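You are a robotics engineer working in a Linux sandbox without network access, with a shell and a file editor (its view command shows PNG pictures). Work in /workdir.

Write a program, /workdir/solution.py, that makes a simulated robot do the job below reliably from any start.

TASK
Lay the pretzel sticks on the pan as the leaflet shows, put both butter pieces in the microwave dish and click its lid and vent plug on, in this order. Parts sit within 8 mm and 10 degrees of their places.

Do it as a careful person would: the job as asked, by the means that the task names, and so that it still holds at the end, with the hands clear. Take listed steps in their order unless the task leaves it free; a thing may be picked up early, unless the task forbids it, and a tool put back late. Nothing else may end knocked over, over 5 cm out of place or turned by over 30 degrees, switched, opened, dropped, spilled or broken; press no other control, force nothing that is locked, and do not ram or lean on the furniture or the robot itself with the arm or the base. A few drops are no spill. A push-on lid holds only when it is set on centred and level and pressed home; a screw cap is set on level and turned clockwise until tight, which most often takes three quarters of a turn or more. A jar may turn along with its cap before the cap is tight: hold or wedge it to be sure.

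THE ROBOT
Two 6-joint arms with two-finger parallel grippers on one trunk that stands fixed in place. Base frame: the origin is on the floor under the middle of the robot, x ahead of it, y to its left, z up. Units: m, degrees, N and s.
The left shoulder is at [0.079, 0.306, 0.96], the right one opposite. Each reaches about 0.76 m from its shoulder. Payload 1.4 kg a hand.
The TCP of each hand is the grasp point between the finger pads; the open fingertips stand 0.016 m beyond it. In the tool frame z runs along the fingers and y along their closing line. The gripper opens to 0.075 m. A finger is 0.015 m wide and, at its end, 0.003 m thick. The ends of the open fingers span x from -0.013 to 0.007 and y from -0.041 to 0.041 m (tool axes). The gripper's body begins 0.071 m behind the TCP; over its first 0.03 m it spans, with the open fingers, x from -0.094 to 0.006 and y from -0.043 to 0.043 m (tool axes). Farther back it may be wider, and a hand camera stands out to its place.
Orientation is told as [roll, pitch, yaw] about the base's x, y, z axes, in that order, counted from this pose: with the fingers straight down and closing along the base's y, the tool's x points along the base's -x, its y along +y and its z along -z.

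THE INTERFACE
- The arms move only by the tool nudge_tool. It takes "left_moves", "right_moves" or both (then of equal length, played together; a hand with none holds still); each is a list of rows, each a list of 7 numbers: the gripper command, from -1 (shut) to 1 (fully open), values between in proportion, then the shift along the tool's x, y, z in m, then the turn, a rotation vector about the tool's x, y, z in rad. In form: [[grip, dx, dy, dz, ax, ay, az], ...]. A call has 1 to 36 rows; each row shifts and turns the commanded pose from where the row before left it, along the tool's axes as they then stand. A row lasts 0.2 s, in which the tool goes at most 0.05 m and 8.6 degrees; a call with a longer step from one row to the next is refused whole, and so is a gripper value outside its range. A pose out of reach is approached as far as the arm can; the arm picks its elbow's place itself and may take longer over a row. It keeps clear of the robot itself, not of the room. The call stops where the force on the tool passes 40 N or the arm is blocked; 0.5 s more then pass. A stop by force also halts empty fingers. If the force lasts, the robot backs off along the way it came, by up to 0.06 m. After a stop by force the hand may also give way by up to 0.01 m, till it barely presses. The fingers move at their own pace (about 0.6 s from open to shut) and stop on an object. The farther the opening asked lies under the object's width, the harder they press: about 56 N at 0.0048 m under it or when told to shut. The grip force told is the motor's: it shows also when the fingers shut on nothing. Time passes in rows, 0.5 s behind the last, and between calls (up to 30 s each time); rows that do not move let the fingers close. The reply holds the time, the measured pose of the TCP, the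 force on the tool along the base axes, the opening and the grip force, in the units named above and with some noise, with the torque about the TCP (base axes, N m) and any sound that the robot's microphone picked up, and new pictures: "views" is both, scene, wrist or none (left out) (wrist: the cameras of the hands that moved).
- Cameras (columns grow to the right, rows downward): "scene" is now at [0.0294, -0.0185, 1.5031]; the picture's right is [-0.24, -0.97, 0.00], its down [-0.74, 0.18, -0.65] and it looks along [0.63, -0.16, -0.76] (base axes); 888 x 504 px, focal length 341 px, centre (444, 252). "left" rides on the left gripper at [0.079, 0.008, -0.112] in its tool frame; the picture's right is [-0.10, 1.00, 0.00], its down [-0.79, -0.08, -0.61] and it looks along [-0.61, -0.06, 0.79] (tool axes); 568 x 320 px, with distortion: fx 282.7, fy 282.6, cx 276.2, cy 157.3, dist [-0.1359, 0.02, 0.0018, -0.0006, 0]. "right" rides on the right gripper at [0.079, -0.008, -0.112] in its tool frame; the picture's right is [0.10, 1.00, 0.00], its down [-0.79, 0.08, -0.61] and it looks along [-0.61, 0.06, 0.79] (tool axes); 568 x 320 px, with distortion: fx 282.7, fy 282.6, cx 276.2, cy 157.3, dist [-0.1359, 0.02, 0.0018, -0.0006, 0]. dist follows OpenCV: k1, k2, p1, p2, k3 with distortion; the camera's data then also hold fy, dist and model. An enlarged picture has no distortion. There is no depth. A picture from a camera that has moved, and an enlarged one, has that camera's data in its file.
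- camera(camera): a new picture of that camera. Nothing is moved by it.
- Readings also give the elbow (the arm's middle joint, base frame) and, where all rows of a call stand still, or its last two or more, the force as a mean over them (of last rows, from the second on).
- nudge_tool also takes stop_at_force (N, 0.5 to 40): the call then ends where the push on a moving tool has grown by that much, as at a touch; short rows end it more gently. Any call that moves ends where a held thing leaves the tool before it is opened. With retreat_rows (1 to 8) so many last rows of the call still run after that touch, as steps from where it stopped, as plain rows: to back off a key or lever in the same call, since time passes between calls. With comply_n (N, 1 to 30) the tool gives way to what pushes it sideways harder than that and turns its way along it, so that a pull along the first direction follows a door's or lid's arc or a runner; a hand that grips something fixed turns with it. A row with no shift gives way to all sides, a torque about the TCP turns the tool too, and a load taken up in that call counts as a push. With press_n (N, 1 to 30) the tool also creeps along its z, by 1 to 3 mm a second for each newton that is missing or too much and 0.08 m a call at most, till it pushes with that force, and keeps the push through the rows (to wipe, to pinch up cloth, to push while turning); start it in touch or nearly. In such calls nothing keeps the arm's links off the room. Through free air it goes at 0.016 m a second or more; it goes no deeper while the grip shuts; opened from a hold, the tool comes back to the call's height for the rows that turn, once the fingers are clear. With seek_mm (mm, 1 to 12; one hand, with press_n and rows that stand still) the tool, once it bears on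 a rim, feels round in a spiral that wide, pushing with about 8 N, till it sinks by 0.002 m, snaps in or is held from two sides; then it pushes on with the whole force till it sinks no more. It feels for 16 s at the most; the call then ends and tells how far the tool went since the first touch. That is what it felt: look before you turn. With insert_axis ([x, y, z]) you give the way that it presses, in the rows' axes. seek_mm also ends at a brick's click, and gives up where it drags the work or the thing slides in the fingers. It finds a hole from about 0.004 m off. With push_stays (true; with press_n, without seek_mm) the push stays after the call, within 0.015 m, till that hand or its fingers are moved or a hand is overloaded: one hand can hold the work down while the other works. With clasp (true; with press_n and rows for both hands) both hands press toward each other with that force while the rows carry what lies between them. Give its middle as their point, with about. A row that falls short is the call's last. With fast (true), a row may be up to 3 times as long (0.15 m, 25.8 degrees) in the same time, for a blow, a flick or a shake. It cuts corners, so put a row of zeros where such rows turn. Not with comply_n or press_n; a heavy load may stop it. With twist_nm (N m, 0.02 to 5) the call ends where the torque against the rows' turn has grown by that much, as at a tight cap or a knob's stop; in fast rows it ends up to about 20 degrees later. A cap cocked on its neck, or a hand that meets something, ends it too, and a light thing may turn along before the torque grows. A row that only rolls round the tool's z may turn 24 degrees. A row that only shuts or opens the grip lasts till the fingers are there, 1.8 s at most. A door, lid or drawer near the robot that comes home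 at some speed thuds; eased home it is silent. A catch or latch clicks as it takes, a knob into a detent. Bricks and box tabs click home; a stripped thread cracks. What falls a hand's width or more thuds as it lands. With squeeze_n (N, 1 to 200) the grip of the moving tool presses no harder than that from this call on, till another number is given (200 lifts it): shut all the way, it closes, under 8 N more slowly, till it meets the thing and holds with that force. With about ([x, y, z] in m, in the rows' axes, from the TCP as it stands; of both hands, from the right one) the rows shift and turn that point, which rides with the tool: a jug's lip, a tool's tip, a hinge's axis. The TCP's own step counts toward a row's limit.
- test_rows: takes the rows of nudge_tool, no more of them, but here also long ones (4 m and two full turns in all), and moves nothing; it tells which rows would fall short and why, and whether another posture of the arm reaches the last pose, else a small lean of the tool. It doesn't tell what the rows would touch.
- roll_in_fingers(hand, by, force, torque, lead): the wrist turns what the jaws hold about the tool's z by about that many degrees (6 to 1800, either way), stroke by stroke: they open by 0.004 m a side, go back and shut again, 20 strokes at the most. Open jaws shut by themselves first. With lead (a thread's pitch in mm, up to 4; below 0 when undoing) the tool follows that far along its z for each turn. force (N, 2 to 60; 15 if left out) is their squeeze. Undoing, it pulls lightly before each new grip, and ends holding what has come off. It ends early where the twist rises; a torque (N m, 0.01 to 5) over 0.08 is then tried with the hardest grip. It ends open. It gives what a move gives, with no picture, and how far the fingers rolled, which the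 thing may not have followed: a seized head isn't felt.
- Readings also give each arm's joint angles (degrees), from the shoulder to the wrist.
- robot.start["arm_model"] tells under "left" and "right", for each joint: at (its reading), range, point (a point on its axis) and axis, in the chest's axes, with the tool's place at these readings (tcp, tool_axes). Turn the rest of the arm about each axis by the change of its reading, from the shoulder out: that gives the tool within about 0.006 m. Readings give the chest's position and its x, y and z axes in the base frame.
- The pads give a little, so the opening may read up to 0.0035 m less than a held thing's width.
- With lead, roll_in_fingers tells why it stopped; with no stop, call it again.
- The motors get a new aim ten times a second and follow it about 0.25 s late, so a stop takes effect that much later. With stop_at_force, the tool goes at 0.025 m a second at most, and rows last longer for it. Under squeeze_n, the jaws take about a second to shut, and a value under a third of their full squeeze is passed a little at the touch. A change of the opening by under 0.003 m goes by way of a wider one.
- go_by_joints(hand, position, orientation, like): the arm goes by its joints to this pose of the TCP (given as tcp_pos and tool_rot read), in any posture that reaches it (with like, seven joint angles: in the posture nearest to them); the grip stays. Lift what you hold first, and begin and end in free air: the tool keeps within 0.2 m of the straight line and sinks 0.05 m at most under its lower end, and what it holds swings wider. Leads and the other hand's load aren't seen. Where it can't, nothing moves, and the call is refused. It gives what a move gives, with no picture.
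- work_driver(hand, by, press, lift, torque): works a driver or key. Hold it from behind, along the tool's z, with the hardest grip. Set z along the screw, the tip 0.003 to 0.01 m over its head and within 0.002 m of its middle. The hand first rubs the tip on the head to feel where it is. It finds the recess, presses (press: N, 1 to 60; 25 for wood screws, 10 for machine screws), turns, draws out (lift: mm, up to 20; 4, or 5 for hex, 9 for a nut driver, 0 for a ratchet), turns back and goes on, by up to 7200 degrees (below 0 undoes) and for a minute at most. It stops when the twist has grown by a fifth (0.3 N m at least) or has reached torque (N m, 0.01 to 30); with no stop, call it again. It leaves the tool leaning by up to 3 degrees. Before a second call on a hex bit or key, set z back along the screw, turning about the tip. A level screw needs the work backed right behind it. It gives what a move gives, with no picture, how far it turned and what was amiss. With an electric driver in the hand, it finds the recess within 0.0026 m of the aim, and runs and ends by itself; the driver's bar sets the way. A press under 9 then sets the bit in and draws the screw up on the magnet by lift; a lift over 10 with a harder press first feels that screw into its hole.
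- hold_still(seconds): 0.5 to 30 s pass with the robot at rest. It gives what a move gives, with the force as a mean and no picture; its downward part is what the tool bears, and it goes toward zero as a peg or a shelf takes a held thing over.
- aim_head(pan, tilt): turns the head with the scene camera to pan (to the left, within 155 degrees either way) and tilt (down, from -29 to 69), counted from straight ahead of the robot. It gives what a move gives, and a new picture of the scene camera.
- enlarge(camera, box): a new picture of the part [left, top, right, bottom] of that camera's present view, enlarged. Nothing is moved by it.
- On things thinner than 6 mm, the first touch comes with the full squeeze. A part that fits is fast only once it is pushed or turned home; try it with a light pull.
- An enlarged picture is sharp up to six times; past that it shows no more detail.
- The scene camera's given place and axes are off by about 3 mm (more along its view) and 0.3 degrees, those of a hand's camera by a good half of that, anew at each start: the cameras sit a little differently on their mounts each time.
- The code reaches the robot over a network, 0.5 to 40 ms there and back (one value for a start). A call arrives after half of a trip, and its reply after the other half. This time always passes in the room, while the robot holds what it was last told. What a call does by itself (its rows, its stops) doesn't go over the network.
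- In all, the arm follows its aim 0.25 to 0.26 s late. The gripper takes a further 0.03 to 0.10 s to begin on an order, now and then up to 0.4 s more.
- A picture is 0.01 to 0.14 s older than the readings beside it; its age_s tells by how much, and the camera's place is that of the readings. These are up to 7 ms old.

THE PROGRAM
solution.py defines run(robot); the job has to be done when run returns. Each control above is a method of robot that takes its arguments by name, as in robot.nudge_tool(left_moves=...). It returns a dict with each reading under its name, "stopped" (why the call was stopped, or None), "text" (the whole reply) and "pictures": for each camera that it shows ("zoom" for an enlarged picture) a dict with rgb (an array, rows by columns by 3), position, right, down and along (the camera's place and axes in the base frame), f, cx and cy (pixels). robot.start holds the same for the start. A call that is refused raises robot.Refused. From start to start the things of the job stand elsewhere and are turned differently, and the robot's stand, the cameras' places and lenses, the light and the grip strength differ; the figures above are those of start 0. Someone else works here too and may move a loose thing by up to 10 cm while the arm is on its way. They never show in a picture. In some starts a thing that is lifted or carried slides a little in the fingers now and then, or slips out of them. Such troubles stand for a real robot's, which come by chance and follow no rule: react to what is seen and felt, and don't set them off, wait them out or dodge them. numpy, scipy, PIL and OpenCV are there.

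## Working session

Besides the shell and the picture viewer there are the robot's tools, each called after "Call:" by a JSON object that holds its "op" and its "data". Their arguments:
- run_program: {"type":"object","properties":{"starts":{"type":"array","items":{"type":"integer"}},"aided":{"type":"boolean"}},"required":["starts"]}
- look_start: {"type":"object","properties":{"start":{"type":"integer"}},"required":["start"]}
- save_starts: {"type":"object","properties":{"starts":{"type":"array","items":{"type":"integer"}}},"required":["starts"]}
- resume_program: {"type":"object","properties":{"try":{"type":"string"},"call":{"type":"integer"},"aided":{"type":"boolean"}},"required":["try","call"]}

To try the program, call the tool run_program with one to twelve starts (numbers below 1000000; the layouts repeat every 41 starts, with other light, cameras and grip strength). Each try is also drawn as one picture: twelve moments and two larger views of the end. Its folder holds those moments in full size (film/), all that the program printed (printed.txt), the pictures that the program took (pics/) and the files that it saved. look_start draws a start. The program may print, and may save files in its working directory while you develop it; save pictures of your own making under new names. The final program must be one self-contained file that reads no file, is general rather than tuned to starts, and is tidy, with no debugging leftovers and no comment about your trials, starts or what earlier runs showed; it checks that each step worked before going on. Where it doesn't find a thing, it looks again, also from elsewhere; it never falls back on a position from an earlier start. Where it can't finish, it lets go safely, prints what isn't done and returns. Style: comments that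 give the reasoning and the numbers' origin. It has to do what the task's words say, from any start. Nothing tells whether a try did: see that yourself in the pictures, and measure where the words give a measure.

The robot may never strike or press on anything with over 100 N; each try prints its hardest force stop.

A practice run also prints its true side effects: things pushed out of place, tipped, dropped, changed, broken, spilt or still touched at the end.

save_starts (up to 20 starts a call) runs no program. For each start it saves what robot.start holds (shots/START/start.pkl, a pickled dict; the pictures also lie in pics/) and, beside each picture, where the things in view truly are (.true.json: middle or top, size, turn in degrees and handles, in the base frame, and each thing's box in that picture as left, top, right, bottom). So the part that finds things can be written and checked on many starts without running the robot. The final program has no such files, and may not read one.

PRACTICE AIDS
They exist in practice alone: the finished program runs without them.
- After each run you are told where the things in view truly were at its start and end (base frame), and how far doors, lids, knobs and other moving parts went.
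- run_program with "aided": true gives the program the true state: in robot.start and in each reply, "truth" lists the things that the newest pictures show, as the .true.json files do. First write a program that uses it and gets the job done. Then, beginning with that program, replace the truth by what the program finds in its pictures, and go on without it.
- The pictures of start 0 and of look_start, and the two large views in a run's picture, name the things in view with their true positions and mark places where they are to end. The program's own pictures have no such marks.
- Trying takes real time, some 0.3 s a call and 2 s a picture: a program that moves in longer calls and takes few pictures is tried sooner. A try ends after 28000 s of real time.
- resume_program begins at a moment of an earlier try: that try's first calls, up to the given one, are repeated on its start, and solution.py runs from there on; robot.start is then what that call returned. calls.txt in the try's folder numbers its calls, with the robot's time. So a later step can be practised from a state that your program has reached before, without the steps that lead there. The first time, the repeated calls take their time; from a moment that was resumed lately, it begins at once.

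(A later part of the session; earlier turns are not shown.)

```bash
cd /workdir; cat src/20_shapes.py
```

```text
# ---------------------------------------------------------------------------------------------
# The things.  Their sizes are measured on the parts, in enlarged pictures.
# ---------------------------------------------------------------------------------------------

TABLE = 0.725                       # height of the table top
STICK_RADIUS = 0.0115               # a stick's axis lies this far above what it rests on
DOUGH_GIVE = 0.00074                # by how much a stick narrows under a squeeze of 1 N
FLUTE_PITCH = 0.041
PAN_FLOOR = 0.004
BUTTER_HALF = 0.016                 # half the side of the square cross-section
DISH_FLOOR, DISH_RIM = 0.004, 0.046
DIVIDER = 0.030                     # from the dish's middle, along its x axis
LID_TOP, LID_PLATE = 0.010, 0.003   # the plate's top face over the lid's foot; its thickness
KNOB_RADIUS, KNOB_TOP = 0.016, 0.015
HEAD_RADIUS, HEAD_HALF = 0.011, 0.0065
STEM_RADIUS, STEM_LENGTH = 0.005, 0.010

# How an edge shows: where the thing's own colour ends, as any step, as a step down or up in
# brightness going outward, or as a thin bright line.
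OUTLINE, CREASE, BRIGHT, DARK, LINE = range(5)


def edge_rows(points, along, outward, look):
    """Edge points as rows: place (3), direction (3), outward direction (3), look."""
    columns = [np.broadcast_to(part, np.shape(points)) for part in (points, along, outward)]
    return np.hstack(columns + [np.full((len(points), 1), look)])


def straight(a, b, outward, look, step=0.004):
    a, b = np.array(a, float), np.array(b, float)
    count = max(2, int(norm(b - a) / step))
    return edge_rows(a + np.outer((np.arange(count) + 0.5) / count, b - a), unit(b - a), outward, look)


def rectangle(half_x, half_y, z, corner, look, step=0.005):
    """A level rectangle without its corners, which are rounded."""
    x, y = half_x - corner, half_y - corner
    return np.vstack([side for s in (-1, 1) for side in (
        straight((-x, s * half_y, z), (x, s * half_y, z), (0, s, 0), look, step),
        straight((s * half_x, -y, z), (s * half_x, y, z), (s, 0, 0), look, step * 0.6))])


def circle(radius, z, look, count=40):
    angles = np.arange(count) * 2 * math.pi / count
    outward = np.c_[np.cos(angles), np.sin(angles), np.zeros(count)]
    return edge_rows(radius * outward + z * UP, np.cross(UP, outward), outward, look)


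def box_edges(box, eye, step=0.004, creases=True):
    """An edge is outline if one of its two faces is turned to the eye, a crease if both are."""
    eye, axes, rows = box.local(eye), np.eye(3), []
    for i, j, k in ((0, 1, 2), (1, 2, 0), (2, 0, 1)):
        for a, b in itertools.product((-1, 1), repeat=2):
            facing = int(a * eye[i] > box.half[i]) + int(b * eye[j] > box.half[j])
            if facing == 1 or (facing == 2 and creases):
                outward = a * axes[i] + b * axes[j]
                middle, reach = box.pose[:3, 3] + outward * box.half, 0.92 * axes[k] * box.half
                rows.append(straight(middle - reach, middle + reach, outward,
                                     OUTLINE if facing == 1 else CREASE, step))
    return np.vstack(rows)


def cylinder_edges(radius, low, high, chamfer, eye):
    """Outline of a chamfered cylinder about z: in each direction across the view, its farthest point."""
    view = unit(eye - (low + high) / 2 * UP)
    across = unit(np.cross(view, UP + 1e-6))
    angles = (np.arange(48) + 0.5) * math.pi / 24
    outward = np.outer(np.cos(angles), across) + np.outer(np.sin(angles), np.cross(view, across))
    outward += view * radius / norm(eye)            # the rays that graze it fan out from the eye
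    end = np.abs(outward[:, 2]) > norm(outward[:, :2], axis=1)
    z = np.where(outward[:, 2] > 0, high - chamfer * ~end, low + chamfer * ~end)
    points = unit(outward * (1, 1, 0)) * (radius - chamfer * end)[:, None] + np.outer(z, UP)
    sides = [straight(s * radius * across + (low + chamfer) * UP, s * radius * across + (high - chamfer) * UP,
                      s * across, CREASE, 0.0018) for s in (-1, 1)]
    return np.vstack([edge_rows(points, np.cross(view, outward), outward, CREASE)] + sides)


def walls(half_x, half_y, thickness, height):
    return [wall for s in (-1, 1) for wall in (
        Box.between((-half_x, s * half_y, 0), (half_x, s * (half_y - thickness), height)),
        Box.between((s * half_x, -half_y, 0), (s * (half_x - thickness), half_y, height)))]


class Thing:
    """A thing with its estimated pose; x runs along its long side.

    colour: (log R/G, log G/B) with the pan's grey as zero; tint: how far that varies over it.
    face: its top as a rounded rectangle: half length, half width, corner radius, z.
    foot: how far its origin lies above what it rests on.
    period: the turn about z after which it looks and serves the same.
    roughness: how far a fitted pose may be off because the edge model is not exact, in
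    mm across the view, mm along the view and degrees.  softness: by what share its width may be off.
    least_quality: of a fit that shows it to be there.  chance: how well its edges match where it isn't.
    """
    name, count, solids = "", 1, ()
    colour, tint = (0.0, 0.0), 0.06
    foot, period = 0.0, math.pi
    roughness, softness, least_quality, chance = (0.15, 0.3, 0.12), 0.0, 0.3, 0.1

    def __init__(self, pose):
        self.pose = pose            # in the base frame, or in the tool frame while held
        self.holder = None
        self.carrier = None         # the dish, for butter that has been seen in its place there

    @property
    def place(self):
        return self.pose if self.holder is None else self.holder.pose @ self.pose

    @property
    def centre(self):
        return self.place[:3, 3]

    def boxes(self):
        place = self.place
        return [solid.at(place) for solid in self.solids]

    def edges(self, eye):
        return box_edges(self.solids[0], eye)

    def off(self, pose):
        """How far it is from that pose: (distance, angle)."""
        local = inv(pose) @ self.place
        yaw = (yaw_of(local) + self.period / 2) % self.period - self.period / 2
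        return norm(local[:3, 3]), math.hypot(yaw, tilt_of(local))

    def covers(self, find, view):
        """Whether the middle of the find shows within its top."""
        point = view.slide(find.centre + find.face[3] * UP, self.centre[2] + self.face[3])
        return np.all(np.abs(apply(inv(self.place), point)[:2]) < self.face[:2])

    def shows_as(self, find, view):
        """Whether its ends show where those of the find do, within the head camera's error."""
        reach = self.face[0] - self.face[2]
        own, other = (view.slide(apply(thing.pose, [(-reach, 0, self.face[3]), (reach, 0, self.face[3])]), TABLE)
                      for thing in (self, find))
        return min(norm(own - ends, axis=1).mean() for ends in (other, other[::-1])) < 0.007


class Pan(Thing):
    name, tint, face = "pan", 0.09, (0.154, 0.093, 0.016, 0.0174)
    ridges = (np.arange(8) - 3.5) * FLUTE_PITCH
    flutes = [flat(x + FLUTE_PITCH / 2, 0, PAN_FLOOR + STICK_RADIUS, math.pi / 2) for x in ridges[:-1]]
    solids = ([Box.between((-0.15, -0.088, 0), (0.15, 0.088, PAN_FLOOR))] + walls(0.1525, 0.091, 0.006, 0.018)
              + [Box.between((x - 0.0025, -0.085, 0), (x + 0.0025, 0.085, 0.013)) for x in ridges])
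    lines = np.vstack([rectangle(0.1542, 0.0928, 0.0174, 0.02, OUTLINE, 0.006)] + [
        straight((x + s * 0.0022, -0.07, 0.0132), (x + s * 0.0022, 0.07, 0.0132), (s, 0, 0), BRIGHT, 0.012)
        for x in ridges[1:-1] for s in (-1, 1)])

    def edges(self, eye):
        return self.lines


class Dish(Thing):
    name, colour, tint = "dish", (0.09, 0.13), 0.09
    face, roughness, least_quality = (0.1023, 0.0353, 0.007, DISH_RIM), (0.25, 0.6, 0.25), 0.7
    solids = [Box.between((-0.103, -0.036, 0), (0.103, 0.036, DISH_FLOOR))] + walls(0.103, 0.036, 0.002, DISH_RIM)
    rim = rectangle(0.1023, 0.0353, DISH_RIM - 0.0004, 0.008, LINE, 0.004)

    def edges(self, eye):
        foot = rectangle(0.1025, 0.0355, 0.001, 0.008, OUTLINE)
        foot = foot[((eye - foot[:, :3]) * foot[:, 6:9]).sum(1) > 0]
        return np.vstack([self.rim, foot])


class DoughBoard(Thing):
    name, colour, tint = "dough board", (0.11, 0.17), 0.13
    face, roughness = (0.1675, 0.09, 0.003, 0.014), (0.6, 1.5, 0.4)
    solids = [Box.between((-0.1675, -0.09, 0), (0.1675, 0.09, 0.014))]

    def edges(self, eye):
        return rectangle(0.167, 0.0895, 0.0135, 0.008, BRIGHT, 0.007)


class ButterBoard(Thing):
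    name, colour = "butter board", (0.02, 0.03)
    face, roughness = (0.1175, 0.029, 0.001, 0.006), (0.4, 1.0, 0.4)
    solids = [Box.between((-0.1175, -0.029, 0), (0.1175, 0.029, 0.006))]

    def edges(self, eye):
        return box_edges(self.solids[0], eye, 0.005, creases=False)


class Part(Thing):
    """A thing to be picked up.

    spots: where the leaflets show it, as poses on the pan, dish or lid.
    sole: points on its underside.  width: between the fingers.  weight: N.
    pinch: the opening asked of the fingers.  squeeze: the limit on their force, N.
    grip_zone: the fingers' lowest corner goes down to the first z; the part ends at the second.
    pitches: of the hand; pitching it outward adds reach, until the camera meets the table at 40 degrees.
    offsets: how far from the middle, along x, it may be gripped.
    aspects: turns of the part after which it can be gripped alike, though it doesn't serve alike.
    leans: by what angles about x the fingers may be off square to it as they take it or let go.
    swings: by what angles it may pivot between the pads.
    sink: how far under its place it is aimed, so that the hand feels whether it gets down.
    nudges: by how many mm the aim is shifted, try by try, if it doesn't; x is away from the dish's middle.
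    catch: the force that it takes to click it home, N.
    """
    pitches, offsets, aspects = np.arange(-30, 41, 5) * DEG, (0.0,), ((0, 0, 0),)
    leans, swings, pinch, weight, sink = (0.0,), (0.0,), 0.0, 0.0, 0.0
    nudges = ((0, 0), (2, 0), (0, 2), (0, -2), (-2, 0))

    @property
    def lightly_held(self):
        """Whether its weight or the ground can pivot it between the pads."""
        return self.squeeze < 10

    @property
    def shown_width(self):
        """Between the fingers, dough and butter get narrower all along."""
        return min(self.width, self.holder.gap + 0.0002) if self.holder else self.width

    @property
    def pivot(self):
        """Where on its x axis the pads hold it."""
        return apply(inv(self.pose), PAD)[0]

    def swung(self, angle):
        """Its pose in the tool frame after pivoting by that angle."""
        point = frame(apply(self.pose, (self.pivot, 0, sum(self.grip_zone) / 2)))
        return point @ frame(rotation=turn((0, angle, 0))) @ inv(point) @ self.pose

    @property
    def hang(self):
        """How far its end may sink if it pivots: little if it is balanced, else nearly by its length."""
        angle = min(max(self.swings), np.interp(abs(self.pivot), (0.004, 0.015), (20 * DEG, 60 * DEG)))
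        return (self.face[0] + abs(self.pivot)) * math.sin(angle)


def sole(half_x, half_y, z):
    return Box(frame((0, 0, z)), (half_x, half_y, 0)).grid(0.002)


class Stick(Part):
    """A rope of dough, 27 mm wide and 23 mm high, with a shallow spiral groove."""
    face, foot = (0.0725, 0.0135, 0.013, 0.0), STICK_RADIUS
    roughness, softness, least_quality = (0.7, 4.0, 2.0), 0.1, 0.21
    solids, sole = [Box(frame(), (0.060, 0, 0), 0.0125)], sole(0.062, 0.002, -STICK_RADIUS)
    # The dough springs back from 7 N, at which it is 21 mm wide, and dents under more.  The fingers
    # may pass their limit on force at the touch, so their way is limited as well.
    width, squeeze, pinch, weight, grip_zone = 0.0265, 2.0, 0.020, 0.5, (-0.007, 0.007)
    offsets, leans, swings = np.arange(-3, 4) * 0.015, np.arange(-3, 4) * 8 * DEG, np.arange(-7, 8) * 12 * DEG

    def edges(self, eye):
        # Scaled by its semi-axes, it is a capsule of radius 1.
        scale = np.array([0.0135, self.shown_width / 2, 0.0112])
        eye = eye / scale
        across = unit(np.cross(eye, (1, 0, 0)))
        angles, rows = np.linspace(-1.3, 1.3, 11), []
        for s in (-1, 1):
            end = np.array([s * 0.059, 0, 0]) / scale
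            rows.append(straight(s * across - end, s * across + end, s * across, OUTLINE, 0.32))
            view = unit(eye - end)
            outward = np.outer(np.cos(angles), s * np.cross(across, view)) + np.outer(np.sin(angles), across)
            rows.append(edge_rows(end + outward, np.cross(view, outward), outward, OUTLINE))
        return np.vstack(rows) * np.r_[scale, scale, np.ones(4)]

    def off(self, pose):
        local = inv(pose) @ self.place
        return norm(local[:3, 3]), math.acos(min(1, abs(local[0, 0])))


class SaltedStick(Stick):
    name, count, colour, spots = "salted stick", 4, (0.09, 0.19), Pan.flutes[0::2]


class RyeStick(Stick):
    name, count, colour, spots = "rye stick", 3, (0.19, 0.29), Pan.flutes[1::2]


class Butter(Part):
    colour, tint = (0.09, 0.38), 0.08
    foot, roughness, softness, least_quality = BUTTER_HALF, (0.45, 1.2, 0.6), 0.04, 0.25
    # It dents at 16 N; a limit under 8 N also makes the fingers meet it slowly.
    width, squeeze, grip_zone = 2 * BUTTER_HALF, 7.8, (-0.002, BUTTER_HALF)
    leans, swings, sink = np.arange(-2, 3) * 3 * DEG, np.arange(-3, 4) * 10 * DEG, 0.002

    @property
    def place(self):
        return self.carrier.pose @ self.spots[0] if self.carrier else super().place

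    def shows_as(self, find, view):
        return self.carrier.covers(find, view) if self.carrier else super().shows_as(find, view)

    def edges(self, eye):
        return box_edges(Box(frame(), (self.face[0], self.shown_width / 2, BUTTER_HALF)), eye)


class WholeButter(Butter):
    name, weight, face = "whole butter stick", 1.1, (0.06, BUTTER_HALF, 0.001, BUTTER_HALF)
    solids, sole = [Box(frame(), (0.06, BUTTER_HALF, BUTTER_HALF))], sole(0.059, 0.015, -BUTTER_HALF)
    offsets = np.arange(-2, 3) * 0.015
    spots = [flat(-0.036, 0, DISH_FLOOR + BUTTER_HALF)]


class HalfButter(Butter):
    name, weight, face = "half butter stick", 0.55, (0.03, BUTTER_HALF, 0.001, BUTTER_HALF)
    solids, sole = [Box(frame(), (0.03, BUTTER_HALF, BUTTER_HALF))], sole(0.029, 0.015, -BUTTER_HALF)
    offsets = np.arange(-1, 2) * 0.015
    spots = [flat(0.066, 0, DISH_FLOOR + BUTTER_HALF)]


class Lid(Part):
    """The origin is the middle of the plate's top face, under the knob."""
    name, colour, tint = "lid", (-0.6, -0.36), 0.25
    face, foot, sole = (0.106, 0.039, 0.001, 0.0), LID_TOP, sole(0.106, 0.039, -LID_TOP)
    plate = Box.between((-0.106, -0.039, -LID_PLATE), (0.106, 0.039, 0))
    solids = [plate, Box.between((-0.098, -0.031, -LID_TOP), (0.098, 0.031, 0)),
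              Box.between((-0.0125, -0.0125, 0), (0.0125, 0.0125, KNOB_TOP))]
    width, squeeze, weight, catch, grip_zone = 2 * KNOB_RADIUS, 40, 0.5, 24, (0.0025, KNOB_TOP)
    aspects = np.outer(np.arange(12) * 15 * DEG, UP)    # the knob is round
    pitches, offsets = np.r_[Part.pitches, 43 * DEG], (0.0, -0.005)     # it lies farthest of all
    nudges = ((0, 0), (2.5, 0), (-2.5, 0), (0, 2), (0, -2))             # it hides the dish's ends from the camera
    spots = [flat(0, 0, DISH_RIM + LID_PLATE)]

    def edges(self, eye):
        return np.vstack([box_edges(Lid.plate, eye, creases=False), circle(0.0055, KNOB_TOP, DARK, 24)])


class ClosedDish(Thing):
    """The dish once its lid has clicked on: the two move as one, and it is the lid that shows."""
    name, colour, tint, face, edges, foot = "closed dish", Lid.colour, Lid.tint, Lid.face, Lid.edges, DISH_RIM + LID_PLATE
    solids = Lid.solids + [Box.between((-0.103, -0.036, -foot), (0.103, 0.036, 0))]


class Plug(Part):
    """The origin is the middle of the head; the stem points along -z."""
    name, colour, tint = "vent plug", (0.02, 0.05), 0.07
    face, foot, period = (0.012, 0.012, 0.012, 0.001), HEAD_HALF + STEM_LENGTH, 15 * DEG
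    roughness, least_quality, chance = (0.15, 8.0, 2.0), 0.5, 0.42
    solids = [Box(frame(), (0.004, 0.004, 0), HEAD_HALF),
              Box(frame((0, 0, -HEAD_HALF - STEM_LENGTH / 2)), (0, 0, 0), STEM_RADIUS)]
    sole = sole(0.002, 0.002, -foot)
    # Fingertips that reached down to the head's underside would land on the knob before it is home.
    width, squeeze, catch, grip_zone = 2 * HEAD_RADIUS, 30, 6, (-0.002, HEAD_HALF)
    nudges = ((0, 0), (0, 1.8), (0, -1.8), (1.8, 0), (-1.8, 0), (0, 3.6), (0, -3.6))     # depth in the picture is least sure
    # One that has fallen over is stood up by pitching the hand between taking and leaving it.
    pitches, aspects = np.arange(-45, 66, 5) * DEG, ((0, 0, 0), (math.pi, 0, 0))
    swings = np.arange(-8, 10) * 20 * DEG
    spots = [flat(0, 0, KNOB_TOP + HEAD_HALF + 0.0015)]

    def edges(self, eye):
        """Its white sides take on the colour of what is near, so any step counts as an edge."""
        def hidden(rows, radius, low, high):
            points = rows[:, None, :3] + np.arange(0.001, 0.03, 0.001)[:, None] * unit(eye - rows[:, :3])[:, None]
            return ((norm(points[..., :2], axis=2) < radius + 0.0005) & (points[..., 2] > low) & (points[..., 2] < high)).any(1)

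        head, stem = (HEAD_RADIUS, -HEAD_HALF, HEAD_HALF), (STEM_RADIUS, -self.foot, -HEAD_HALF)
        rim = circle(HEAD_RADIUS - 0.0006, math.copysign(HEAD_HALF - 0.0006, eye[2]), CREASE)
        upper = np.vstack([cylinder_edges(*head, 0.0012, eye), rim[rim[:, 6:9] @ unit(eye) > 0.3]])
        lower = cylinder_edges(*stem, 0.0012, eye)
        return np.vstack([upper[~hidden(upper, *stem)], lower[~hidden(lower, *head)]])

    def off(self, pose):
        local = inv(pose) @ self.place
        return norm(local[:3, 3]), tilt_of(local)

    def stances(self, view, ground):
        """The poses in which it could show where it does: on its stem, on its head, on both, or on its side."""
        return [flat(*view.slide(self.centre, ground + height), yaw) @ frame(rotation=turn((0, tilt * DEG, 0)))
                for tilt, height, turns in ((0, self.foot, 1), (180, HEAD_HALF, 1), (64, 0.0125, 8), (90, HEAD_RADIUS, 8))
                for yaw in np.arange(turns) * 2 * math.pi / turns]


# A finger is a wedge.  From the tip back, in the tool frame: z, x of its slanted edge, thickness.
# Its straight edge, on the camera's side, runs at FINGER_BACK.
FINGER = np.array([(16, -7, 4.0), (10, -11.5, 5.2), (2, -17.5, 6.5), (-8, -24, 8.4), (-18, -30, 11.8),
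                   (-30, -37, 17.0), (-45, -55, 22.5), (-60, -88, 25.0)]) * MM
FINGER_BACK = 0.005
TIP = FINGER[0, 0]
PAD = (-0.003, 0, 0.009)            # the middle of the part of a pad that does the holding


class Fingers(Thing):
    """The fingers as their own camera sees them; that tells how the camera sits on its mount."""
    roughness = (0.15, 0.5, 1.0)

    def edges(self, eye):
        rows = []
        for s in (-1, 1):
            face = s * self.holder.gap / 2
            inner = [(FINGER_BACK - MM, face, TIP)] + [(x, face, z) for z, x, _ in FINGER[:5]]
            outer = [(FINGER_BACK, face + s * thickness, z) for z, _, thickness in FINGER[:5]]
            for line, outward in ((inner, (-1, -s, 1)), (outer, (0, s, 0))):
                rows += [straight(a, b, outward, DARK, 0.0015) for a, b in zip(line, line[1:])]
        return np.vstack(rows)


TOP, REST, SHELF = range(3)         # where these stand in the list of furniture


def furniture(corner):
    """The obstacles that are no part of the job, placed from the table's front left corner; the tall ones are a little oversize."""
    spans = [((0.0, 0.0, 0.6), (0.8, -2.0, TABLE)),             # the table
             ((0.035, -0.620, TABLE), (0.081, -0.666, 0.738)),  # the plug's rest, which always stands here
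             ((0.332, -0.337, 1.018), (0.9, -2.0, 1.12)),       # the shelf that overhangs it
             ((0.040, -0.980, TABLE), (0.31, -1.6, 0.775)),     # the rack to the right, with its slats
             ((0.205, -0.980, TABLE), (0.29, -1.6, 0.860)),     # its gabled boards: shoulders
             ((0.205, -1.020, TABLE), (0.29, -1.6, 0.950))]     # and peaks
    return [Box.between(low, high).at(flat(*corner, 0)) for low, high in spans]


def ground_under(points, supports):
    """Height of the topmost solid at each point's x and y."""
    heights, middle = np.full(len(points), TABLE), points.mean(0)
    for box in supports:
        if box.distance(middle) < 0.13:
            inside = box.distance(np.c_[points[:, :2], np.full(len(points), box.pose[2, 3])]) <= 0
            heights[inside] = np.maximum(heights[inside], box.top)
    return heights


def resting(kind, x, y, yaw, supports):
    """The pose in which a part comes to rest there: its sole on the lowest plane that clears the ground."""
    ground = ground_under(apply(flat(x, y, TABLE, yaw), kind.sole), supports)
    height, rise_x, rise_y = ground.max(), 0, 0
    if np.ptp(ground) > 0 and kind is not Plug:
        corners = np.array([(1, *corner, level) for level in np.unique(ground)
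                            for corner in cv2.convexHull(np.float32(kind.sole[ground == level, :2]))[:, 0]])
        sideways = 0 if issubclass(kind, Stick) else 0.7
        height, rise_x, rise_y = linprog([1, 0, 0], A_ub=-corners[:, :3], b_ub=-corners[:, 3],
                                         bounds=[(0, 2), (-0.7, 0.7), (-sideways, sideways)]).x
    return flat(x, y, height + kind.foot, yaw) @ frame(rotation=turn(np.arctan((rise_y, -rise_x, 0))))
```

```bash
cd /workdir; cat src/30_estimate.py
```

```text
# ---------------------------------------------------------------------------------------------
# Pictures, edge fitting and the filter
# ---------------------------------------------------------------------------------------------

def tones(rgb):
    """(log G, log R/G, log G/B).  Shade changes only the first, a colour cast shifts the others."""
    logs = np.log(np.asarray(rgb, np.float32) + 8)      # the 8 keeps grain in dark pixels small
    return np.stack([logs[..., 1], logs[..., 0] - logs[..., 1], logs[..., 1] - logs[..., 2]], -1)


def likeness(rgb, colour, tint):
    """How near the pixels are to a colour (the last two of the tones), 0 to 1.

    An overexposed channel may truly be as bright as the others ask.  That counts the less, the
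    more it takes, and less again for pure white, which could be anything.
    """
    levels = np.log(rgb + 8) - np.float32([colour[0], 0, -colour[1]])
    lift = (levels.max(-1, keepdims=True) - levels) * np.clip((rgb - 240) / 10, 0, 1)
    plain, lifted = (np.exp(-0.5 * (np.diff(values) ** 2).sum(-1) / tint ** 2) for values in (levels, levels + lift))
    return np.maximum(plain, lifted * np.exp(-0.5 * (lift.max(-1) / 0.3) ** 2) * np.clip((255 - rgb.min(-1)) / 30, 0.5, 1))


def given_pose(picture):
    axes = np.c_[picture["right"], picture["down"], picture["along"]]
    return frame(picture["position"], Rotation.from_matrix(axes).as_matrix())


class View:
    """A picture and the camera (the head or an arm, unmoved since) that took it."""

    def __init__(self, picture, camera):
        self.camera, self.given = camera, given_pose(picture)
        self.rgb = cv2.GaussianBlur(np.asarray(picture["rgb"], np.float32), (0, 0), 0.7)
        self.focal = np.array([picture["f"], picture.get("fy", picture["f"])])
        self.middle = np.array([picture["cx"], picture["cy"]]) - 0.5    # arrays count pixel centres
        self.distortion = picture.get("dist", np.zeros(5))
        self.refresh()
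        self.free = np.ones(self.rgb.shape[:2], np.float32)
        for corners in camera.blinds():
            hull = cv2.convexHull(self.project(corners).round().astype(np.int32))
            cv2.fillConvexPoly(self.free, hull, 0)
        margin = 1 + 2 * int(self.focal[0] * 0.012)                     # 1.5 mm at the fingertips
        self.free = cv2.erode(self.free, np.ones((margin, margin)))

    def refresh(self):
        self.pose = self.camera.eye(self.given)
        self.eye = self.pose[:3, 3]

    def project(self, points):
        local = (np.asarray(points) - self.eye) @ self.pose[:3, :3]
        x, y = np.moveaxis(np.clip(local[..., :2] / np.maximum(local[..., 2:], MM), -2, 2), -1, 0)
        k1, k2, p1, p2, k3 = self.distortion
        r2 = x * x + y * y
        gain = 1 + r2 * (k1 + r2 * (k2 + r2 * k3))
        return np.stack([x * gain + 2 * p1 * x * y + p2 * (r2 + 2 * x * x),
                         y * gain + 2 * p2 * x * y + p1 * (r2 + 2 * y * y)], -1) * self.focal + self.middle

    @staticmethod
    def sample(image, pixels):
        """Values at a two-dimensional array of pixels; NaN outside the picture."""
        pixels = pixels.astype(np.float32)
        return cv2.remap(image, pixels[..., 0], pixels[..., 1], cv2.INTER_LINEAR,
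                         borderMode=cv2.BORDER_CONSTANT, borderValue=(math.nan,) * 4)

    def slide(self, points, height):
        """The points at that height which show in the same pixels."""
        return self.eye + (points - self.eye) * (height - self.eye[2]) / (points[..., 2:] - self.eye[2])


def match_edges(view, thing, looks, pixels, normals, window):
    """Search across each model edge for the real one: (offset in pixels, weight, was it in view)."""
    reach = math.ceil(2.5 * window.max()) + 4
    offsets = np.arange(-reach, reach + 0.1, 0.5)
    line = pixels[:, None] + offsets[None, :, None] * normals[:, None]
    along = (normals[:, ::-1] * (1, -1))[:, None]
    profile = sum(view.sample(view.rgb, line + k * along) for k in (-1.5, 0, 1.5)) / 3
    free = np.isfinite(profile[..., 0])
    if not isinstance(thing, Fingers):
        free &= view.sample(view.free, line) > 0.5
    profile = np.nan_to_num(profile)

    def at(values, shift):
        return values[:, 6 + shift:values.shape[1] - 6 + shift]

    # Steps count relative to the local brightness.  Shadows make steps in brightness alone, so
    # steps in colour count double.
    level = (profile[..., 1] * free).sum(1, keepdims=True) / (free.sum(1, keepdims=True) + 1) + 15
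    step = (at(profile, -2) - at(profile, 2)) / level[..., None]
    drop = step.mean(2)
    change = np.sqrt(drop ** 2 + 4 * ((step - drop[..., None]) ** 2).sum(2))
    grey = profile.mean(2)
    ridge = (2 * at(grey, 0) - at(grey, -4) - at(grey, 4)) / level
    looks = looks[:, None]
    strength = np.maximum(np.select([looks == BRIGHT, looks == DARK, looks == LINE], [drop, -drop, ridge], change), 0)
    own, pale = (likeness(profile, np.multiply(thing.colour, share) + view.camera.cast, thing.tint) for share in (1, 0.55))
    glaring = 0.6 * pale * (profile[..., 1] > 160)
    trust = np.where(looks == OUTLINE, np.sqrt(at(np.maximum(own, glaring), -5)) * (1 - 0.7 * at(own, 5)), 1)
    trust = trust * at(free, -5) * at(free, 5) * strength ** 2 / (strength ** 2 + np.where(looks == OUTLINE, 0.08, 0.04) ** 2)

    before, here, after = strength[:, :-2], strength[:, 1:-1], strength[:, 2:]
    peak = (here >= before) & (here > after)
    exact = offsets[7:-7] + np.clip(0.25 * (before - after) / np.minimum(before - 2 * here + after, -1e-9), -0.5, 0.5)
    score = peak * trust[:, 1:-1] * np.exp(-0.5 * (exact / window[:, None]) ** 2)
    best = np.arange(len(pixels)), score.argmax(1)
    centre = len(offsets) // 2
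    return exact[best], score[best], free[:, centre - 5] & free[:, centre + 5]


class Fit:
    """A thing's edge model fitted to a view, starting at `start` with the covariance `prior`.

    twist: from the start to the fitted pose; information: what the edges alone tell of it;
    seen: how many edge points were in view; quality: their mean weight, 0 to 1;
    merit: grows with the length of outline matched in the picture, to compare different starts.
    """

    def __init__(self, view, thing, start, prior, screens=()):
        values, vectors = np.linalg.eigh(prior)
        root = vectors * np.sqrt(np.maximum(values, 0))
        self.twist, self.information, self.pull = np.zeros(6), np.zeros((6, 6)), np.zeros(6)
        self.pose, self.seen, self.quality, self.merit, self.surprise = start, 0, 0.0, 0.0, 0.0
        scale = view.focal[0] / norm(start[:3, 3] - view.eye)
        finest = max(1.0, 1.6 * thing.roughness[0] * MM * scale)
        widest, rounds_left = 22.0, 3
        while rounds_left:
            edges = thing.edges(apply(inv(self.pose), view.eye))
            points = apply(self.pose, edges[:, :3])
            shown = np.ones(len(edges), bool)
            for screen in screens:
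                shown &= ~screen.hides(points, view.eye)
            if shown.sum() < 8:
                self.seen, self.quality, self.merit = 0, 0.0, 0.0
                return
            edges, points, rotation = edges[shown], points[shown], self.pose[:3, :3]
            pixels = view.project(points)
            flow = np.stack([view.project(points + 1e-5 * axis) - pixels for axis in np.eye(3)], 2) / 1e-5
            along, outward = (np.einsum("nij,nj->ni", flow, edges[:, k:k + 3] @ rotation.T) for k in (3, 6))
            normals = unit(along)[:, ::-1] * (1, -1)
            normals *= np.where((normals * outward).sum(1) < 0, -1, 1)[:, None]
            push = np.einsum("ni,nij->nj", normals, flow)
            slope = np.hstack([push, np.cross(points - self.pose[:3, 3], push)])
            # The search begins as wide as the pose is uncertain and narrows round by round.
            window = np.minimum(np.maximum(1.3 * norm(slope @ root, axis=1), 2 * finest), widest)
            offset, weight, in_view = match_edges(view, thing, edges[:, 9], pixels, normals, window)
            self.seen = int(in_view.sum())
            # Shifted along itself, a long thing still matches with its sides; so its ends must match as well.
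            mean, facing = weight[in_view].sum() / max(self.seen, 1), (edges[:, 6:8] * in_view[:, None]) ** 2
            self.quality = min(mean, *1.5 * (weight @ facing + 3 * mean) / (facing.sum(0) + 3))
            self.merit = ((weight - thing.chance) * norm(along, axis=1) / norm(edges[:, 3:6], axis=1))[in_view].sum() * MM
            if window.max() > 4 * finest and isinstance(thing, Pan):
                weight = weight * (edges[:, 9] == OUTLINE)      # one ridge looks like the next
            weighted = slope * (weight / window ** 2)[:, None]
            if thing.softness:      # what a change of its width can explain tells nothing of its pose
                swell = push @ rotation[:, 1] * edges[:, 1] * thing.softness
                share = swell * weight / window ** 2
                weighted -= np.outer(share, share @ slope) / (1 + share @ swell)
            self.information = slope.T @ weighted
            self.pull = weighted.T @ (offset + slope @ self.twist)
            whitened = np.linalg.solve(root.T @ self.information @ root + np.eye(6), root.T @ self.pull)
            self.twist, self.surprise = root @ whitened, norm(whitened)
            self.pose = twisted(start, self.twist)
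            rounds_left -= widest <= finest
            widest = max(finest, 0.7 * window.max())

    def evidence(self, prior):
        """Log likelihood of the fit under that covariance, but for a constant."""
        blend = np.eye(6) + self.information @ prior
        return 0.5 * (self.pull @ prior @ np.linalg.solve(blend, self.pull) - np.linalg.slogdet(blend)[1])


NUDGED = spread((3, 3, 0), (0, 0, 2))       # on the table
SLID = spread((5, 0, 4), (0, 6, 0))         # between the pads, in the tool frame


class World:
    """The things on the table, and a Kalman filter over their poses and the robot's errors."""

    def __init__(self):
        # What to look for, in this order: each find may rest on those before it.
        self.kinds = [Pan, DoughBoard, Dish, ButterBoard, Lid, WholeButter, HalfButter, SaltedStick, RyeStick, Plug]
        self.things, self.fixed, self.corner = [], [], None
        self.lost = []          # things that turned out not to be where they were thought to be
        self.mishaps = []       # poses of the tool at which a grip or a shove came to nothing
        self.snapped = False    # whether the lid or plug in work has been heard to click home, and not to pop out
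        self.slots, self.covariance = {}, np.zeros((0, 0))

    def forget(self, owner):
        if owner in self.slots:
            gone = self.slots.pop(owner)
            self.covariance = np.delete(np.delete(self.covariance, gone, 0), gone, 1)
            self.slots = {key: slot - len(gone) * (slot[0] > gone[0]) for key, slot in self.slots.items()}

    def lose(self, thing):
        self.forget(thing)
        self.things.remove(thing)
        self.lost.append(thing)

    def clicked(self):
        """The part that has been heard to click home, or None."""
        parts = self.all(Lid if Lid in self.kinds else Plug)
        return parts[0] if parts and self.snapped else None

    def fasten(self, part):
        """The lid or the plug has clicked home, so it is no longer a thing of its own."""
        merged = (Dish, Butter, Lid) if isinstance(part, Lid) else Plug
        self.kinds, self.snapped = [kind for kind in self.kinds if not issubclass(kind, merged)], False
        for thing in self.all(merged):
            self.lose(thing)
        if isinstance(part, Lid):
            self.kinds.insert(0, ClosedDish)
            self.things.append(ClosedDish(flat(*part.centre[:2], TABLE + ClosedDish.foot, yaw_of(part.pose))))
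            self.enter(self.things[-1], spread((3, 3, 0.3), (0.2, 0.2, 2)))
        else:
            self.one(ClosedDish).solids = ClosedDish.solids + [solid.at(Plug.spots[0]) for solid in Plug.solids]

    def enter(self, owner, deviations):
        """Start estimating the owner's errors afresh."""
        self.forget(owner)
        slot = self.slots[owner] = len(self.covariance) + np.arange(len(deviations))
        self.covariance = np.pad(self.covariance, (0, len(deviations)))
        self.covariance[slot, slot] = np.square(deviations)

    def loosen(self, thing, deviations):
        """Allow for the thing having shifted by so much."""
        slot = self.slots[thing]
        self.covariance[slot, slot] += np.square(deviations)

    def fade(self, slot, keep, deviations):
        """Let errors that hold only near one posture decay towards their general spread."""
        self.covariance[slot] *= keep
        self.covariance[:, slot] *= keep
        self.covariance[slot, slot] += (1 - keep ** 2) * np.square(deviations)

    def all(self, kind):
        return [thing for thing in self.things if isinstance(thing, kind)]

    def one(self, kind):
        if not self.all(kind):
            raise Setback(f"the {kind.name} is not to be seen")
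        return self.all(kind)[0]

    def screens(self, thing):
        """What may hide parts of the thing."""
        return [box for other in self.all((Part, Dish, ClosedDish))
                if other is not thing and norm(other.centre - thing.centre) < 0.35 for box in other.boxes()]

    def observe(self, view, thing, least_quality=None):
        """Fit the thing in the view and, if it is there, learn from it.  Tells whether it is."""
        view.refresh()
        place = thing.place
        # How each estimated error shifts the thing relative to the camera.
        effect = np.zeros((6, len(self.covariance)))
        effect[:, self.slots[thing]] = np.eye(6) if thing.holder is None else axes_of(thing.holder.pose)
        if thing.holder is not None:
            effect[:, self.slots[thing.holder]] += thing.holder.effect_on_tool(place[:3, 3])
        effect[:, self.slots[view.camera]] -= view.camera.effect_on_view(view, place[:3, 3])
        across, deep, angle = np.hypot(thing.roughness, view.camera.roughness)
        ray = unit(place[:3, 3] - view.eye)
        noise = np.diag(spread(across, (angle, angle, angle / 3)) ** 2)
        noise[:3, :3] += np.outer(ray, ray) * (deep * MM) ** 2
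        prior = effect @ self.covariance @ effect.T + noise
        # The thing may have been nudged, or have slid in the fingers; the fit tells whether it has.
        slack = NUDGED if thing.holder is None else SLID * isinstance(thing, Part)
        shift = effect[:, self.slots[thing]] * slack
        wider = prior + shift @ shift.T
        fit = Fit(view, thing, place, wider, self.screens(thing))
        if fit.seen < 20 or fit.quality < (least_quality or thing.least_quality) or fit.surprise > 5:
            return False
        if fit.evidence(wider) > fit.evidence(prior) + 2:
            self.loosen(thing, slack)
            prior = wider
        shared = self.covariance @ effect.T
        gain = shared @ inv(np.eye(6) + fit.information @ prior)
        self.covariance -= gain @ fit.information @ shared.T
        self.covariance = (self.covariance + self.covariance.T) / 2
        change = gain @ fit.pull
        for owner, slot in self.slots.items():
            if isinstance(owner, Thing):
                owner.pose = twisted(owner.pose, change[slot])
            else:
                owner.correct(change[slot])
        view.refresh()
        return True

    def other_poses(self, part, head):
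        """Where else the part may be.

        A held one may have swung.  Of a lying one, the head camera can't tell whether it is up on
        something or on the table behind that, and of the plug hardly which way up it is.
        """
        if part.holder:
            return [part.holder.pose @ part.swung(angle) for angle in part.swings if angle]
        supports = [self.fixed[REST]] + [box for other in self.things if other is not part for box in other.boxes()]
        if isinstance(part, Plug):
            sight = head.wide.slide(part.centre, TABLE + np.arange(0.005, 0.08, 0.005)[:, None])
            return [pose for ground in {TABLE, *ground_under(sight, supports)} for pose in part.stances(head.wide, ground)]
        poses = [flat(*head.wide.slide(part.centre, TABLE + part.foot + height), yaw_of(part.pose))
                 for height in np.arange(0, 0.055, 0.007)]
        return [pose for pose in poses
                if pose[2, 3] - part.foot < ground_under(apply(pose, part.sole), supports).max() + 0.004]

    def reconsider(self, view, part, head):
        """Move the estimate to one of those other poses if it fits the view clearly better."""
        view.refresh()
        rivals = [other for other in self.all(type(part)) if other is not part]
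        prior = np.diag(spread((3, 3, 2), (2, 2, 15) if isinstance(part, Plug) else (4, 4, 3)) ** 2)
        if part.holder:
            slack = axes_of(part.holder.pose) * np.hypot(SLID / 2, spread(0.7, 1))
            prior = slack @ slack.T
        fits = [Fit(view, part, start, prior, self.screens(part)) for start in [part.place] + self.other_poses(part, head)]
        best = max((fit for fit in fits if fit is fits[0] or all(rival.off(fit.pose)[0] > 0.02 for rival in rivals)),
                   key=lambda fit: 1.25 * fit.merit + 4 if fit is fits[0] else fit.merit)
        if best is not fits[0] and best.quality > part.least_quality + 0.08 and best.surprise < 4:
            part.pose = inv(part.holder.pose) @ best.pose if part.holder else best.pose
            self.enter(part, np.hypot(SLID / 2, spread(0.7, 1)) if part.holder else spread(3, 3))


class Head:
    """The scene camera.  From 0.9 m away it only guides the hands' cameras, hence its roughness."""
    roughness = (1.2, 12.0, 1.5)

    def __init__(self, robot, world):
        self.robot, self.error, self.cast = robot, np.zeros(6), np.zeros(2)
        world.enter(self, spread((3.5, 3, 5), 0.3))     # the stated error of its mount

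    def correct(self, change):
        self.error += change

    def eye(self, given):
        return twisted(given, self.error)

    def effect_on_view(self, view, point):
        return lever(point - view.eye)

    def blinds(self):
        return []

    def aim(self, pan, tilt):
        self.wide = View(self.robot.aim_head(pan=pan, tilt=tilt)["pictures"]["scene"], self)

    def zoom(self, points):
        """An enlarged view that holds these points."""
        self.wide.refresh()
        pixels = np.clip(self.wide.project(points), 0, np.array(self.wide.rgb.shape[1::-1]) - 1)
        box = [int(value) for value in (*pixels.min(0), *pixels.max(0) + 1)]
        return View(self.robot.enlarge(camera="scene", box=box)["pictures"]["zoom"], self)
```

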